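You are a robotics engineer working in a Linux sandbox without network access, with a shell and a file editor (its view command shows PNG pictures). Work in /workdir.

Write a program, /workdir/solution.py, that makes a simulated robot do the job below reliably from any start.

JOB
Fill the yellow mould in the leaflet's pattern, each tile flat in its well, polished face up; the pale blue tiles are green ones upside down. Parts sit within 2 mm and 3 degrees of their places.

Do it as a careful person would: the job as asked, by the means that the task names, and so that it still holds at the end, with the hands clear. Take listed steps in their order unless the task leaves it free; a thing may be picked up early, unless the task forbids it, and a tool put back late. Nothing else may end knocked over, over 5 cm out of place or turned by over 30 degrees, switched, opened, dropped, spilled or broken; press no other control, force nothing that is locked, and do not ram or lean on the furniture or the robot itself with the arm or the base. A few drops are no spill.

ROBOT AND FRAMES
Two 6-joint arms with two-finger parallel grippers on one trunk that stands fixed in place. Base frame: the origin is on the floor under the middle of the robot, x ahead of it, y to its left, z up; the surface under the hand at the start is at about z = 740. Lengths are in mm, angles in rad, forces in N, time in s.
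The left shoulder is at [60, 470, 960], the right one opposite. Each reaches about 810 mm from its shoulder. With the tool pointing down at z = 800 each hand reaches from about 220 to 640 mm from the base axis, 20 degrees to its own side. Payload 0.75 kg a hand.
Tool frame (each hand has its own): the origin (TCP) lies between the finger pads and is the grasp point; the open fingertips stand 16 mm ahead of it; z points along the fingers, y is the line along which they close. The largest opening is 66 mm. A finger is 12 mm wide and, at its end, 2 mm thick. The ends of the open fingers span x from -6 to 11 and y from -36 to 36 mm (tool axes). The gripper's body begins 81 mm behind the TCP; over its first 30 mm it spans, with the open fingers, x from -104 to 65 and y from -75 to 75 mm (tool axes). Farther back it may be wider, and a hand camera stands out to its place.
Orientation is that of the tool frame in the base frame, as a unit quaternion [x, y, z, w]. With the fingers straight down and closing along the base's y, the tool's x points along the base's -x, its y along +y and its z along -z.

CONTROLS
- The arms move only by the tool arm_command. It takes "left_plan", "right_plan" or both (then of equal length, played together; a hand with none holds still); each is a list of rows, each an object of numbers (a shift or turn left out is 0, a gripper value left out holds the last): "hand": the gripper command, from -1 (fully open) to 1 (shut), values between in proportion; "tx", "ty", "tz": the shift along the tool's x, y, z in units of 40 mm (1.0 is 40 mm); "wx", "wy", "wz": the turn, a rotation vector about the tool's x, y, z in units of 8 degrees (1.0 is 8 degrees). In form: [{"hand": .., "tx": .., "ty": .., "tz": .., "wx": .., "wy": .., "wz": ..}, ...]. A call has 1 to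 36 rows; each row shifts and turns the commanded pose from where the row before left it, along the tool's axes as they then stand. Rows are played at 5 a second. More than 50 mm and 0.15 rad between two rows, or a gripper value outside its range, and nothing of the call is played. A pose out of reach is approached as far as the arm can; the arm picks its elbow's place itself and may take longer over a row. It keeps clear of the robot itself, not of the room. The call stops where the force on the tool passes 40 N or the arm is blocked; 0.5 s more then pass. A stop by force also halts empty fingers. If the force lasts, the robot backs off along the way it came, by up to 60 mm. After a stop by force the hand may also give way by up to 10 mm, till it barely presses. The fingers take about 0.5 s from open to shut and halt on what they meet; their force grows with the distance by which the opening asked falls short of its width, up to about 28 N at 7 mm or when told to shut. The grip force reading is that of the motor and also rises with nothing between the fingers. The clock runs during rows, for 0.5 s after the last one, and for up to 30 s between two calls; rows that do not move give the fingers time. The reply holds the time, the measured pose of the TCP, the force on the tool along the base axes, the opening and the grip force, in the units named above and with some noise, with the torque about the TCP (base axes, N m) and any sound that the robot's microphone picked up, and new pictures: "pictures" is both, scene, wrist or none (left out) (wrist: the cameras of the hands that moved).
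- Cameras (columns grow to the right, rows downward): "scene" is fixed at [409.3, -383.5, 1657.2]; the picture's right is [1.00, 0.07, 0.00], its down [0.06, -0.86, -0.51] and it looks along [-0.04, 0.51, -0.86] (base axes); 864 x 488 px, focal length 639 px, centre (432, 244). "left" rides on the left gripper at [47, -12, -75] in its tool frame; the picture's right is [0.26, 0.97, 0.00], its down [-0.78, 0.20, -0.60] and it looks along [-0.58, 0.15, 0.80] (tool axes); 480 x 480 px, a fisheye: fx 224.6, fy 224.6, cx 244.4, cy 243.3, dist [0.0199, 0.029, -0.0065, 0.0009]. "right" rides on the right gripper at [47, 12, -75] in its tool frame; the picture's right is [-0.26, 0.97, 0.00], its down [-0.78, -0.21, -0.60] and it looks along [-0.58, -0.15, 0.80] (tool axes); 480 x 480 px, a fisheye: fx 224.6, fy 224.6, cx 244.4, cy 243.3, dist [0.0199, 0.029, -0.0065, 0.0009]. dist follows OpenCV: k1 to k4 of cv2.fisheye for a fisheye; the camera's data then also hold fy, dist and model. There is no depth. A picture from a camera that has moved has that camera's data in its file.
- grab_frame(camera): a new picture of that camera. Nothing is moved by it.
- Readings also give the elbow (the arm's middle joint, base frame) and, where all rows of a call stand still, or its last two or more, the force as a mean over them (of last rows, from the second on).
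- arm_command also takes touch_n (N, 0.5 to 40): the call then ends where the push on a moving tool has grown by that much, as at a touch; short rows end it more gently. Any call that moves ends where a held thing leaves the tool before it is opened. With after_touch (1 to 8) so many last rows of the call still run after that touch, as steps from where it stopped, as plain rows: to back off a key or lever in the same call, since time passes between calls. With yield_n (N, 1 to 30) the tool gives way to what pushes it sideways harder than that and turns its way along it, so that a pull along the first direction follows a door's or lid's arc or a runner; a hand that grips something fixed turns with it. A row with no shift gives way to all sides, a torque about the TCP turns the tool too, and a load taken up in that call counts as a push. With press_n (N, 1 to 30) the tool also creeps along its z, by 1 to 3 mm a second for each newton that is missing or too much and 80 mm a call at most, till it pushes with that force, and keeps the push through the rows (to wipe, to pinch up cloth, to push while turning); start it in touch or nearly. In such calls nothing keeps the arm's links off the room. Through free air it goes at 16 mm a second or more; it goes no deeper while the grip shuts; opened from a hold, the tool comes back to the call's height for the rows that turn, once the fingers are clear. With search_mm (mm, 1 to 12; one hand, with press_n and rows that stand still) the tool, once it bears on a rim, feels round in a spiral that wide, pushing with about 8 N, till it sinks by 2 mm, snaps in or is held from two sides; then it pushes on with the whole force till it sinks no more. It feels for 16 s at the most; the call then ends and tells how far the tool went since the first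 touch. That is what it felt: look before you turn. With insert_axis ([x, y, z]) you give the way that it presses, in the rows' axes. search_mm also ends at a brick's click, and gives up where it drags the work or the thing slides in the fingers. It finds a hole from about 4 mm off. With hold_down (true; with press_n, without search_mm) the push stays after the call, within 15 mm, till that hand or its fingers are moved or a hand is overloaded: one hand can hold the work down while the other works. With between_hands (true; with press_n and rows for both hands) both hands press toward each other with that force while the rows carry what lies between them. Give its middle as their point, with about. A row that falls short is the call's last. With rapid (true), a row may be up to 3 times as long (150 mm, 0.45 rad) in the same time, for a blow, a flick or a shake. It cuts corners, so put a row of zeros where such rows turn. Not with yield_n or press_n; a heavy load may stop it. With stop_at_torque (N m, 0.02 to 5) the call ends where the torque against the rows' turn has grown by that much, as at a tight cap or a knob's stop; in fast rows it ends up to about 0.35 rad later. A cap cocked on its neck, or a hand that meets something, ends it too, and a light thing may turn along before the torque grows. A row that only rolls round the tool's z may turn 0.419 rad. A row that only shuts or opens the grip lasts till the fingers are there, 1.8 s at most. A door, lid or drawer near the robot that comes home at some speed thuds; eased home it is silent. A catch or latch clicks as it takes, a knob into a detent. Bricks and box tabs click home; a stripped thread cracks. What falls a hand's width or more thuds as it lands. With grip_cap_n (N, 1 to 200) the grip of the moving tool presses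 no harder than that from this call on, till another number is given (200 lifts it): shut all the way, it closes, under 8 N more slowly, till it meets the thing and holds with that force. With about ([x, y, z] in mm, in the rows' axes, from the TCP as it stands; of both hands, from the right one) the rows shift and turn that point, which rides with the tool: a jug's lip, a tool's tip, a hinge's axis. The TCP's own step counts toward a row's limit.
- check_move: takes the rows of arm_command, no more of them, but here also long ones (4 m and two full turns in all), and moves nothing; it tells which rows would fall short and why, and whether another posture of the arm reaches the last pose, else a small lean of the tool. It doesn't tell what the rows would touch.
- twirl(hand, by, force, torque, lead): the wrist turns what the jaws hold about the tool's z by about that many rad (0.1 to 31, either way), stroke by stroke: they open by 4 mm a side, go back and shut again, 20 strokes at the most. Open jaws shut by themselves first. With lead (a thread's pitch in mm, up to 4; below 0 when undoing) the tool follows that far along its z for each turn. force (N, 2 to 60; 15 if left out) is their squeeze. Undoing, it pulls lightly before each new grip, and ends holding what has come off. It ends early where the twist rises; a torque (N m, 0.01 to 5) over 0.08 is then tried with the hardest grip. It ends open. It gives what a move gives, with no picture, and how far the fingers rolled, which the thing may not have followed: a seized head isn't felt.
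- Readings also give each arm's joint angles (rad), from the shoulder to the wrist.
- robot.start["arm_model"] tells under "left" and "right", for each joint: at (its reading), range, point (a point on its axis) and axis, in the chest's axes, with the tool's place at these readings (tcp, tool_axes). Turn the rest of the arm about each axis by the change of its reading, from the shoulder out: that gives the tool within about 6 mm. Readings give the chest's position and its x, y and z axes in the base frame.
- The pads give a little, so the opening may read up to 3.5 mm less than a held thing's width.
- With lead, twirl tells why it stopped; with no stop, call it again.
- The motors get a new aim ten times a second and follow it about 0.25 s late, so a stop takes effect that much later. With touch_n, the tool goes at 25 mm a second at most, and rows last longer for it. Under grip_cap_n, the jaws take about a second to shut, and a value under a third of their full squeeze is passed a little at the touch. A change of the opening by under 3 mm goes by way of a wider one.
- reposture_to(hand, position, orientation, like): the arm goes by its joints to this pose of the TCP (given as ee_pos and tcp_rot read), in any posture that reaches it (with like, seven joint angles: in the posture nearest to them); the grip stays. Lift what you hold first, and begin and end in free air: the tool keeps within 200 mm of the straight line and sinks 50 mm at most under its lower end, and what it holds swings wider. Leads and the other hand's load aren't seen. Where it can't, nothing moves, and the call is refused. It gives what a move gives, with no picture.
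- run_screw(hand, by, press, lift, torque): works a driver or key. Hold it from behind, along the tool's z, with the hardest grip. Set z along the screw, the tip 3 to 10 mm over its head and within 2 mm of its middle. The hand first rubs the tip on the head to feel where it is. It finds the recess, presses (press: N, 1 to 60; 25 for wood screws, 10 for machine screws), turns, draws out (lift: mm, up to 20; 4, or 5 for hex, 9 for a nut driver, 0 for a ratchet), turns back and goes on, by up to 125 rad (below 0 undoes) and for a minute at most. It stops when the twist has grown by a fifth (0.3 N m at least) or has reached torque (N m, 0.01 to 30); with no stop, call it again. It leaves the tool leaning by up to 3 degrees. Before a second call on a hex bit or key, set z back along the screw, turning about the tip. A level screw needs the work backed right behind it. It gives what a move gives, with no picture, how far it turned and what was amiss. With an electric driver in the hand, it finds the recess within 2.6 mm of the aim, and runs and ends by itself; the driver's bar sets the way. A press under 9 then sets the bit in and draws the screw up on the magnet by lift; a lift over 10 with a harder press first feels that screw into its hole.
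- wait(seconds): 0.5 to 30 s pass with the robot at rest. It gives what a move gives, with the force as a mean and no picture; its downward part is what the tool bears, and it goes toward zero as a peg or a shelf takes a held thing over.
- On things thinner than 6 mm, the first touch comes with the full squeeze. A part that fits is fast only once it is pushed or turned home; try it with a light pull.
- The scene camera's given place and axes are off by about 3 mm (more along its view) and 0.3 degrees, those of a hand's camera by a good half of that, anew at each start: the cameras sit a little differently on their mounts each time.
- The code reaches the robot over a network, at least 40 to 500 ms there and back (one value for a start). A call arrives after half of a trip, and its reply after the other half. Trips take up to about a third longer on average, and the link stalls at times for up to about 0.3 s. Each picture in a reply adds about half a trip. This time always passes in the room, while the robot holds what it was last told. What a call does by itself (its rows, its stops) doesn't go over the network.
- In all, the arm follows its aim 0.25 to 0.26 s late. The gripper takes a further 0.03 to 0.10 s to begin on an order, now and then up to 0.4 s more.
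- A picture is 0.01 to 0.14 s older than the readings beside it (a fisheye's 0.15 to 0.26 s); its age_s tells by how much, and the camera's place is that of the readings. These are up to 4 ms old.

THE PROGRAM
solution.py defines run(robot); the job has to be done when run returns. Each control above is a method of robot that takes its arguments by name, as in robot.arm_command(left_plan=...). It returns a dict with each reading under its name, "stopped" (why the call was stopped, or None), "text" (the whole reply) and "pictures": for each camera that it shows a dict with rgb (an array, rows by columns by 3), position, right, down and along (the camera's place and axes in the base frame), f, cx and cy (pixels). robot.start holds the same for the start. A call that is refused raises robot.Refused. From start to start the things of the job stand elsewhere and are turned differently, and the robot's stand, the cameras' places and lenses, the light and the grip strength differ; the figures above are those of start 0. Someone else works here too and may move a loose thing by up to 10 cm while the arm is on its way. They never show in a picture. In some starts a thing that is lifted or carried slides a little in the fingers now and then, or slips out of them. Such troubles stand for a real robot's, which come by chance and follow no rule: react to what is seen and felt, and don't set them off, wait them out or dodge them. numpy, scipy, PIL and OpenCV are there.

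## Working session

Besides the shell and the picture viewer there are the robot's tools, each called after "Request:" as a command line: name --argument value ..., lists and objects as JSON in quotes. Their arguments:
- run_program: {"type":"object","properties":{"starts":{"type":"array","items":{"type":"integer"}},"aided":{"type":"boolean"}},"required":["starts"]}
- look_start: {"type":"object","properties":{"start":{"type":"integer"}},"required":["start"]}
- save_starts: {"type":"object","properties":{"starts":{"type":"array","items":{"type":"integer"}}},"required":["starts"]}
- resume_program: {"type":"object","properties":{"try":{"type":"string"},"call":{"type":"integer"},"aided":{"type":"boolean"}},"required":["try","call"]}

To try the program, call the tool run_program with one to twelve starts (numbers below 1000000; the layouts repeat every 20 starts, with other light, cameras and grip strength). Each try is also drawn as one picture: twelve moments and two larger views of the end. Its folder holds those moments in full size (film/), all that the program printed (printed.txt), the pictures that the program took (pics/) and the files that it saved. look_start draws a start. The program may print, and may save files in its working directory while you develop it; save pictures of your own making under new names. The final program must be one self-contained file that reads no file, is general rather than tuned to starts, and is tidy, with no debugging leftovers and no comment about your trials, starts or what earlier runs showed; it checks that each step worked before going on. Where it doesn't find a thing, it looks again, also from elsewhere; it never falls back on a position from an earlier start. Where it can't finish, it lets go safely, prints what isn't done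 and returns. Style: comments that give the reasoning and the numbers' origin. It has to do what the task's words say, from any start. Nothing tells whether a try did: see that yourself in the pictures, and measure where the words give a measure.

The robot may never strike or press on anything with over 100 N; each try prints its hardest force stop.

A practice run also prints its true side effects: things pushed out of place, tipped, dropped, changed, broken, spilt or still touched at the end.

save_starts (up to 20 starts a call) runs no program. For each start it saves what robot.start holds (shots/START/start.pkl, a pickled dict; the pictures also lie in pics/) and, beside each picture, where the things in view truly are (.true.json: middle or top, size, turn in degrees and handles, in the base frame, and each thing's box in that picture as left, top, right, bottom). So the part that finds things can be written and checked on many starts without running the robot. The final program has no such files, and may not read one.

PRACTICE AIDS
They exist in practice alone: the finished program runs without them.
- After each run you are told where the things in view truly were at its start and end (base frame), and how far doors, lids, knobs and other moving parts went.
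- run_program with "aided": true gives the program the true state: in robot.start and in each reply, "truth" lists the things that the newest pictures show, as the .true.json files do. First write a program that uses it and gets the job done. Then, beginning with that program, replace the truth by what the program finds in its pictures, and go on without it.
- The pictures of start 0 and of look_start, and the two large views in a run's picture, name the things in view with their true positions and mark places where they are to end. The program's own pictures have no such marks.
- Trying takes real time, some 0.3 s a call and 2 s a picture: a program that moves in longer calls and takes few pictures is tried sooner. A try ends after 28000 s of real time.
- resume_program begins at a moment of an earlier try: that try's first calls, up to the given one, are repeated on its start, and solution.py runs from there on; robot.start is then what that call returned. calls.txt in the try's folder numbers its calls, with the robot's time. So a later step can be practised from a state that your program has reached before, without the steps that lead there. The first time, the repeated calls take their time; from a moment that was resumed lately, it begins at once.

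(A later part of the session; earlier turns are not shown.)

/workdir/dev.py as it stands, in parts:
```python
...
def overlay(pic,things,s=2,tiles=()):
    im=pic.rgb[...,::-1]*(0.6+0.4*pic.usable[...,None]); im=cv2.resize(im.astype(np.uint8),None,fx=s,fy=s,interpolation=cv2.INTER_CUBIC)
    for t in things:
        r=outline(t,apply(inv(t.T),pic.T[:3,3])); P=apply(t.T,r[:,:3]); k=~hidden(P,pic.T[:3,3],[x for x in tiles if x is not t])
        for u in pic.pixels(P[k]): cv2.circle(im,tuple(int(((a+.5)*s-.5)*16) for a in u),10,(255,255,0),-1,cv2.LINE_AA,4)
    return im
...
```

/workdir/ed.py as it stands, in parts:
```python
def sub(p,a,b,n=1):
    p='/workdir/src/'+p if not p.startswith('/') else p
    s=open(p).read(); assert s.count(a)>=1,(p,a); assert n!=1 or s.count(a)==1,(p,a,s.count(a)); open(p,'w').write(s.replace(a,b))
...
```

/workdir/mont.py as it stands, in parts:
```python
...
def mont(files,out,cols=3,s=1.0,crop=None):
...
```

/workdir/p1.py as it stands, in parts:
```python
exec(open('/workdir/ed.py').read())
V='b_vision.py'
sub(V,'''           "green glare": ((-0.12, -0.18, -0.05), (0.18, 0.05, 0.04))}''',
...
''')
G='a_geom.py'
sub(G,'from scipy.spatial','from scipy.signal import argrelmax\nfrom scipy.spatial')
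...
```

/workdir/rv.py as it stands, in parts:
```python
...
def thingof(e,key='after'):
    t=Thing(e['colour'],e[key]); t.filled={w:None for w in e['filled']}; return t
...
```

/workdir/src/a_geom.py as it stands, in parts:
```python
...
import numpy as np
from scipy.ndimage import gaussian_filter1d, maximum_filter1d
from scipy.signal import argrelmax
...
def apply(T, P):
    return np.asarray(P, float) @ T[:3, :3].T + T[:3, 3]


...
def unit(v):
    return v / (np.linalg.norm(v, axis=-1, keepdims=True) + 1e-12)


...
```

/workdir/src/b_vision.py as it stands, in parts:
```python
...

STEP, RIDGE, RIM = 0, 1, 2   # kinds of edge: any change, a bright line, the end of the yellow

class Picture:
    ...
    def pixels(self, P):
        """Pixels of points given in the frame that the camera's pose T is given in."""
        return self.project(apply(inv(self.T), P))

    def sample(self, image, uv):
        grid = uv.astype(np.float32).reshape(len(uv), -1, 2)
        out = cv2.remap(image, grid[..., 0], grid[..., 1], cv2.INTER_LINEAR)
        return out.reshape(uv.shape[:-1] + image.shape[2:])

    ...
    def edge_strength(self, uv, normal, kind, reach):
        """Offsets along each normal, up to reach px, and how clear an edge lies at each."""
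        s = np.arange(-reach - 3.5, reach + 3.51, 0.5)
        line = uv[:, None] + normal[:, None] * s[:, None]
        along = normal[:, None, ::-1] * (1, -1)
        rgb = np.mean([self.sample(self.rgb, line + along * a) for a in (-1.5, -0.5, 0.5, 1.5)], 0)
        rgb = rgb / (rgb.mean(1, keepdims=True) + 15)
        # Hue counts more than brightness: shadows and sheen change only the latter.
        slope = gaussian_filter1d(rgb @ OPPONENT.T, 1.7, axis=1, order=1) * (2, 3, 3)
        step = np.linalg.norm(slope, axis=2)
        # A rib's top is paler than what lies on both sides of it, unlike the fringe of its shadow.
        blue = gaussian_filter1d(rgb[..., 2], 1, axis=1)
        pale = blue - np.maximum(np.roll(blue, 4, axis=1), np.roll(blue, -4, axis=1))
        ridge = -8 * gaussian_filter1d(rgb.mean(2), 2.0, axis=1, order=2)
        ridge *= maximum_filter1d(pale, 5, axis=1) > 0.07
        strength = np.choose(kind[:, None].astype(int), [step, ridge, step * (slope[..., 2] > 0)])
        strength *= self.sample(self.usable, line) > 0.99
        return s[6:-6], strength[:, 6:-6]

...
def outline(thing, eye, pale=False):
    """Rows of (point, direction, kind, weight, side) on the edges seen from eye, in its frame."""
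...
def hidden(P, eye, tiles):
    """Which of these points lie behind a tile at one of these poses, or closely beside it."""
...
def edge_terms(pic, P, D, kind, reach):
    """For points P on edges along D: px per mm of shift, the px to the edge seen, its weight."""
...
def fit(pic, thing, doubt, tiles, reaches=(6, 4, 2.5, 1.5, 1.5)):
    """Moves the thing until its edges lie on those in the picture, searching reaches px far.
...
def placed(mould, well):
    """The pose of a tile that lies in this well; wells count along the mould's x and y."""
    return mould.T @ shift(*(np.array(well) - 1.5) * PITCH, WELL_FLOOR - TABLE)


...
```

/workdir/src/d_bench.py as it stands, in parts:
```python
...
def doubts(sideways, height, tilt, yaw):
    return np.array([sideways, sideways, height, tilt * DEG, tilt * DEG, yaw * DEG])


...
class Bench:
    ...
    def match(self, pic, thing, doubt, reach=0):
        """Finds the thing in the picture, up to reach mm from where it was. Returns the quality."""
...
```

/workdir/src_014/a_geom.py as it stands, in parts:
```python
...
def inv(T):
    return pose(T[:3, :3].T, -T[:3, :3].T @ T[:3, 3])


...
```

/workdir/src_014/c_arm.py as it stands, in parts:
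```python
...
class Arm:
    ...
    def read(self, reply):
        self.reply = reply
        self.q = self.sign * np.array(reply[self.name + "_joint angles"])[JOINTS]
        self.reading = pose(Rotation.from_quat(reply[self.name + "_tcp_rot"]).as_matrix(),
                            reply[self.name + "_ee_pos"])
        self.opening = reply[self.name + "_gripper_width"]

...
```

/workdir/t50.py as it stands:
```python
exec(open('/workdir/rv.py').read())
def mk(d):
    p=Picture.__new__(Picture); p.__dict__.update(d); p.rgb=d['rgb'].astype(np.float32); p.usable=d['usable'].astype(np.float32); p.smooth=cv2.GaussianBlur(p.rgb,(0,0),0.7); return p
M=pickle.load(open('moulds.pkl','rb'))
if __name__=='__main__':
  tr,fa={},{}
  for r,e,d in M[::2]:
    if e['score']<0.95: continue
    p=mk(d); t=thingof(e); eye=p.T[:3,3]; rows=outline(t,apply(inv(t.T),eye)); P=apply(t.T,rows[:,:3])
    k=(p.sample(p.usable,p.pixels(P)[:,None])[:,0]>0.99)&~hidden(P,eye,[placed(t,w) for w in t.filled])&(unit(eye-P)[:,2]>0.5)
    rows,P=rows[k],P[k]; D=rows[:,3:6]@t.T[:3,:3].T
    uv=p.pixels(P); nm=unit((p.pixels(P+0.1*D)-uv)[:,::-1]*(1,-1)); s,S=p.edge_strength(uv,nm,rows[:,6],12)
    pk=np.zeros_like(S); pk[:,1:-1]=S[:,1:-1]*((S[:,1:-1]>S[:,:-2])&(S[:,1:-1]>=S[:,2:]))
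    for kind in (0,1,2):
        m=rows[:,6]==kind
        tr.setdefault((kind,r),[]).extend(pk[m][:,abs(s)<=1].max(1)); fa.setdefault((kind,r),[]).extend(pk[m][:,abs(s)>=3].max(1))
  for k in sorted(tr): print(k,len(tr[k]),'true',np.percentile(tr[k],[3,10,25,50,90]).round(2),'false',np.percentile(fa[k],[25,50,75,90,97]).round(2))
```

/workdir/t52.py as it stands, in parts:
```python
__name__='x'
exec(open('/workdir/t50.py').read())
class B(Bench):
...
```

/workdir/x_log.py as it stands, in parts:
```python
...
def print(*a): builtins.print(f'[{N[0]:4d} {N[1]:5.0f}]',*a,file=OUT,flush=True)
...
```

```bash
cd /workdir; cat > t53.py <<'E'
__name__='x'
exec(open('/workdir/t50.py').read())
class B(Bench):
    def __init__(s): s.loose=[]
b=B(); ims=[]
for a in sys.argv[1:]:
    r,e,d=[m for m in M if f"{m[0]}:{m[1]['n']}"==a][0]; p=mk(d); t=thingof(e)
    s=b.match(p,t,doubts(2,1.5,.4,1.5),0)
    if s<=0.5: fit(p,t,doubts(2,1.5,.4,1.5),[],(10,7,4,2.5,1.5,1.5))
    print(a,round(s,2),fit(p,t,doubts(2,1.5,.4,1.5)*.01,[],(1.5,)))
    im=overlay(p,[],2); eye=p.T[:3,3]
    rows=outline(t,apply(inv(t.T),eye)); P=apply(t.T,rows[:,:3]); k=(p.sample(p.usable,p.pixels(P)[:,None])[:,0]>0.99)&~hidden(P,eye,[placed(t,w) for w in t.filled])&(unit(eye-P)[:,2]>0.5)
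    rows,P=rows[k],P[k]; _,off,w=edge_terms(p,P,rows[:,3:6]@t.T[:3,:3].T,rows[:,6],1.5)
    for u,g in zip(p.pixels(P),(w>0)&(abs(off)<.8)): cv2.circle(im,tuple(int(((a+.5)*2-.5)*16) for a in u),26,(255,255,0) if g else (255,0,255),-1,cv2.LINE_AA,4)
    cv2.putText(im,f"{a} {s:.2f}",(5,25),0,0.9,(255,255,255),2); ims.append(cv2.resize(im[:720],None,fx=2/3,fy=2/3,interpolation=cv2.INTER_AREA))
mont(ims,'v/a.png',3,1)
E
python3 t53.py 17:355 17:505 17:535 3:426 6:505 6:620 0:216 0:395 17:217 5:367 5:396 7:353
```

```text
17:355 0.64 [1.    nan 0.98  nan 0.44 0.93]
17:505 0.6 [1.   0.63  nan  nan 0.69  nan]
17:535 0.62 [ nan  nan 1.   0.88 0.48 0.65]
3:426 0.46 [ nan  nan 1.   1.    nan 0.33]
6:505 0.37 [ nan  nan 0.47  nan 0.24 0.57]
6:620 0.94 [0.91 1.    nan  nan 1.   1.  ]
0:216 0.6 [0.83 0.63  nan  nan 0.69 0.54]
0:395 0.95 [1.   0.98  nan  nan 1.   0.92]
17:217 0.44 [0.95  nan  nan  nan 0.49 0.5 ]
5:367 0.65 [ nan  nan 0.96 0.61 0.53 1.  ]
5:396 0.88 [ nan  nan 1.   1.   0.83 0.91]
7:353 0.59 [1.   0.38 1.    nan 0.65 0.48]
```

View /workdir/v/a.png

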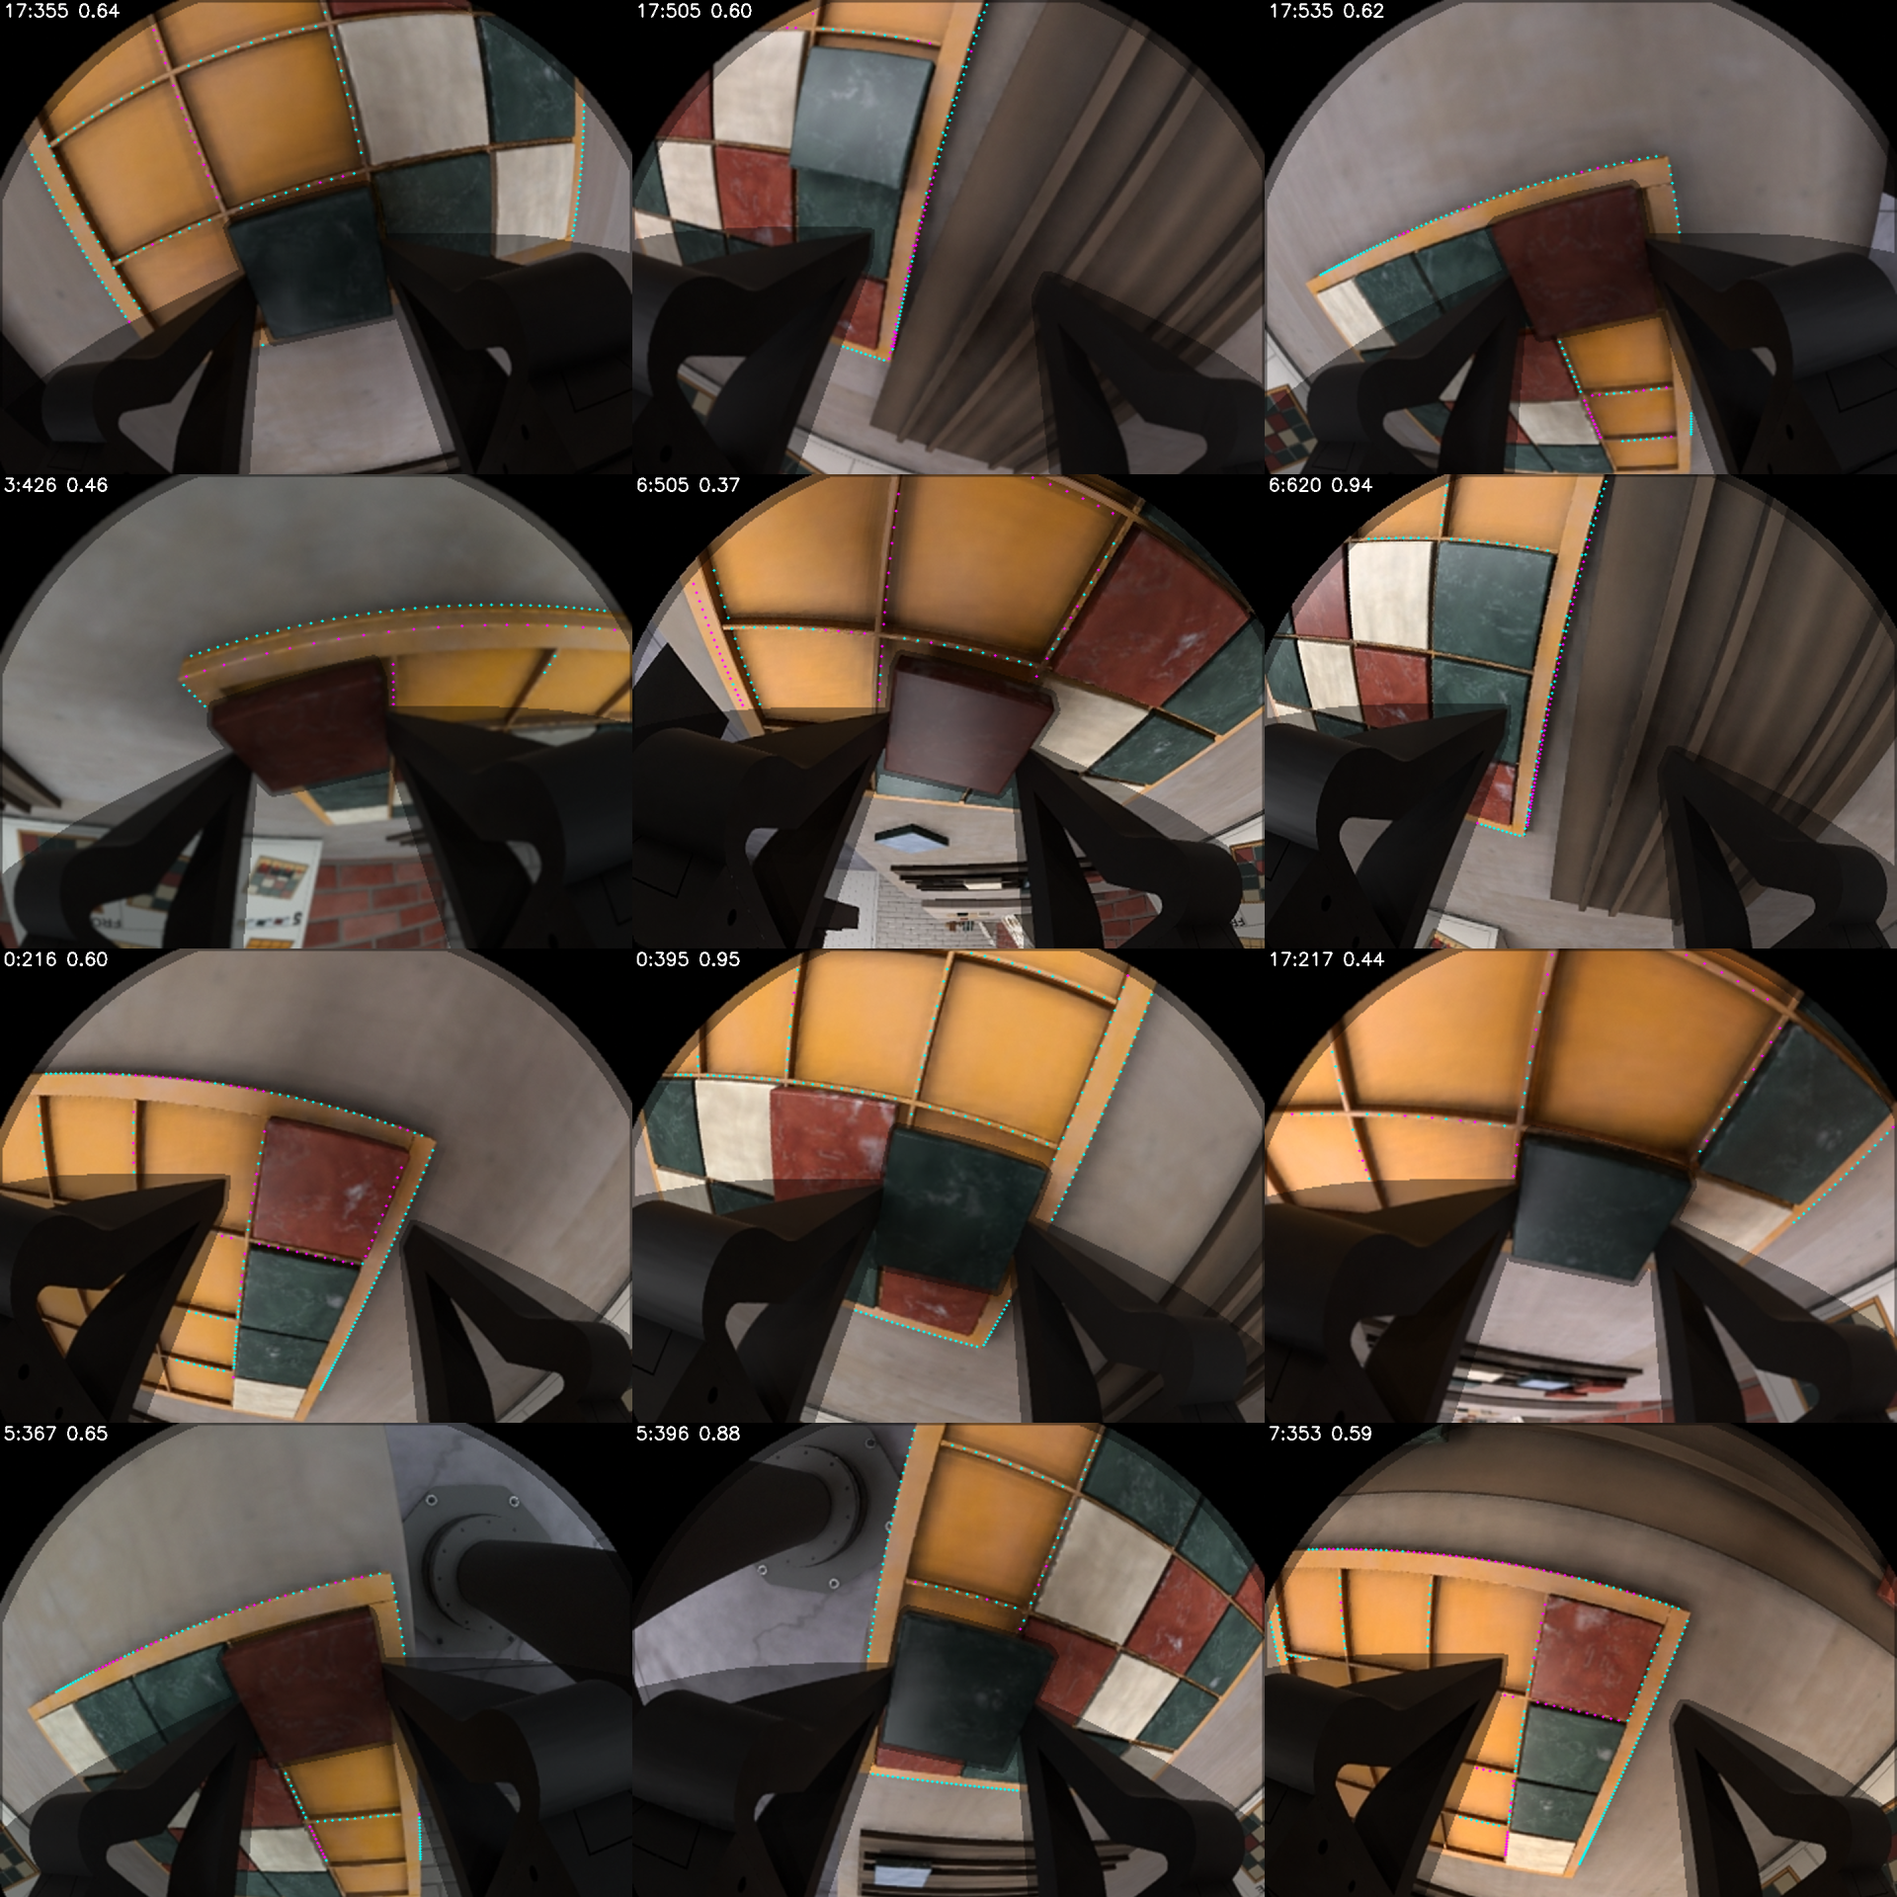

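```bash
cd /workdir; python3 - <<'E'
exec(open('/workdir/ed.py').read())
V='b_vision.py'
sub(V,"""        pale = blue - np.maximum(np.roll(blue, 4, axis=1), np.roll(blue, -4, axis=1))
""","""        flank = minimum_filter1d(blue, 5, axis=1)
        pale = blue - np.maximum(np.roll(flank, 5, axis=1), np.roll(flank, -5, axis=1))
""")
sub(V,"maximum_filter1d(pale, 5, axis=1) > 0.07","maximum_filter1d(pale, 3, axis=1) > PALE_T")
sub(V,"STEP, RIDGE, RIM =","import os; PALE_T=float(os.environ.get('PT',0.07))\nSTEP, RIDGE, RIM =")
sub('a_geom.py','maximum_filter1d','maximum_filter1d, minimum_filter1d')
E
for t in 0.05 0.07 0.1; do export PT=$t; echo $t; (python3 t52.py 0 > o1.txt & python3 t52.py 3 > o2.txt; wait; cat o1.txt o2.txt); done
```

```text
0.05
475 fail 11 xy err [0.01 0.07 0.28 1.12] >1.2: 5 z [0.02 0.23 0.43] score [0.56 0.78 0.9 ]
['17:355', '17:505', '17:535', '3:426', '6:505', '6:620'] ['6:733(0.69)', '7:353(0.51)', '7:353(0.59)', '7:353(0.61)']
465 fail 14 xy err [0.01 0.08 0.2  7.84] >1.2: 8 z [0.02 0.21 0.38] score [0.57 0.76 0.89]
['0:216', '0:395', '17:217', '17:340', '17:516', '17:548', '5:185', '5:367', '5:396', '6:518', '7:634'] ['17:491(0.60)', '17:491(0.62)', '17:491(0.68)', '5:334(0.64)', '5:334(0.66)', '5:334(0.67)', '6:279(0.67)']
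0.07
475 fail 14 xy err [0.01 0.08 0.28 1.14] >1.2: 5 z [0.02 0.21 0.43] score [0.54 0.77 0.88]
['17:323', '17:355', '17:505', '17:535', '17:596', '3:426', '6:505', '6:620'] ['6:733(0.69)', '7:353(0.54)', '7:353(0.55)', '7:353(0.57)']
465 fail 20 xy err [0.01 0.07 0.19 0.43] >1.2: 4 z [0.02 0.21 0.38] score [0.53 0.77 0.88]
['0:216', '17:217', '17:340', '17:516', '17:548', '5:185', '5:367', '5:396', '6:518', '7:634'] ['17:491(0.55)', '17:491(0.64)', '5:334(0.61)']
0.1
Still running in the background as job /tmp/bash_jobs.1000/7ff24b988158 (pid 4896).
```

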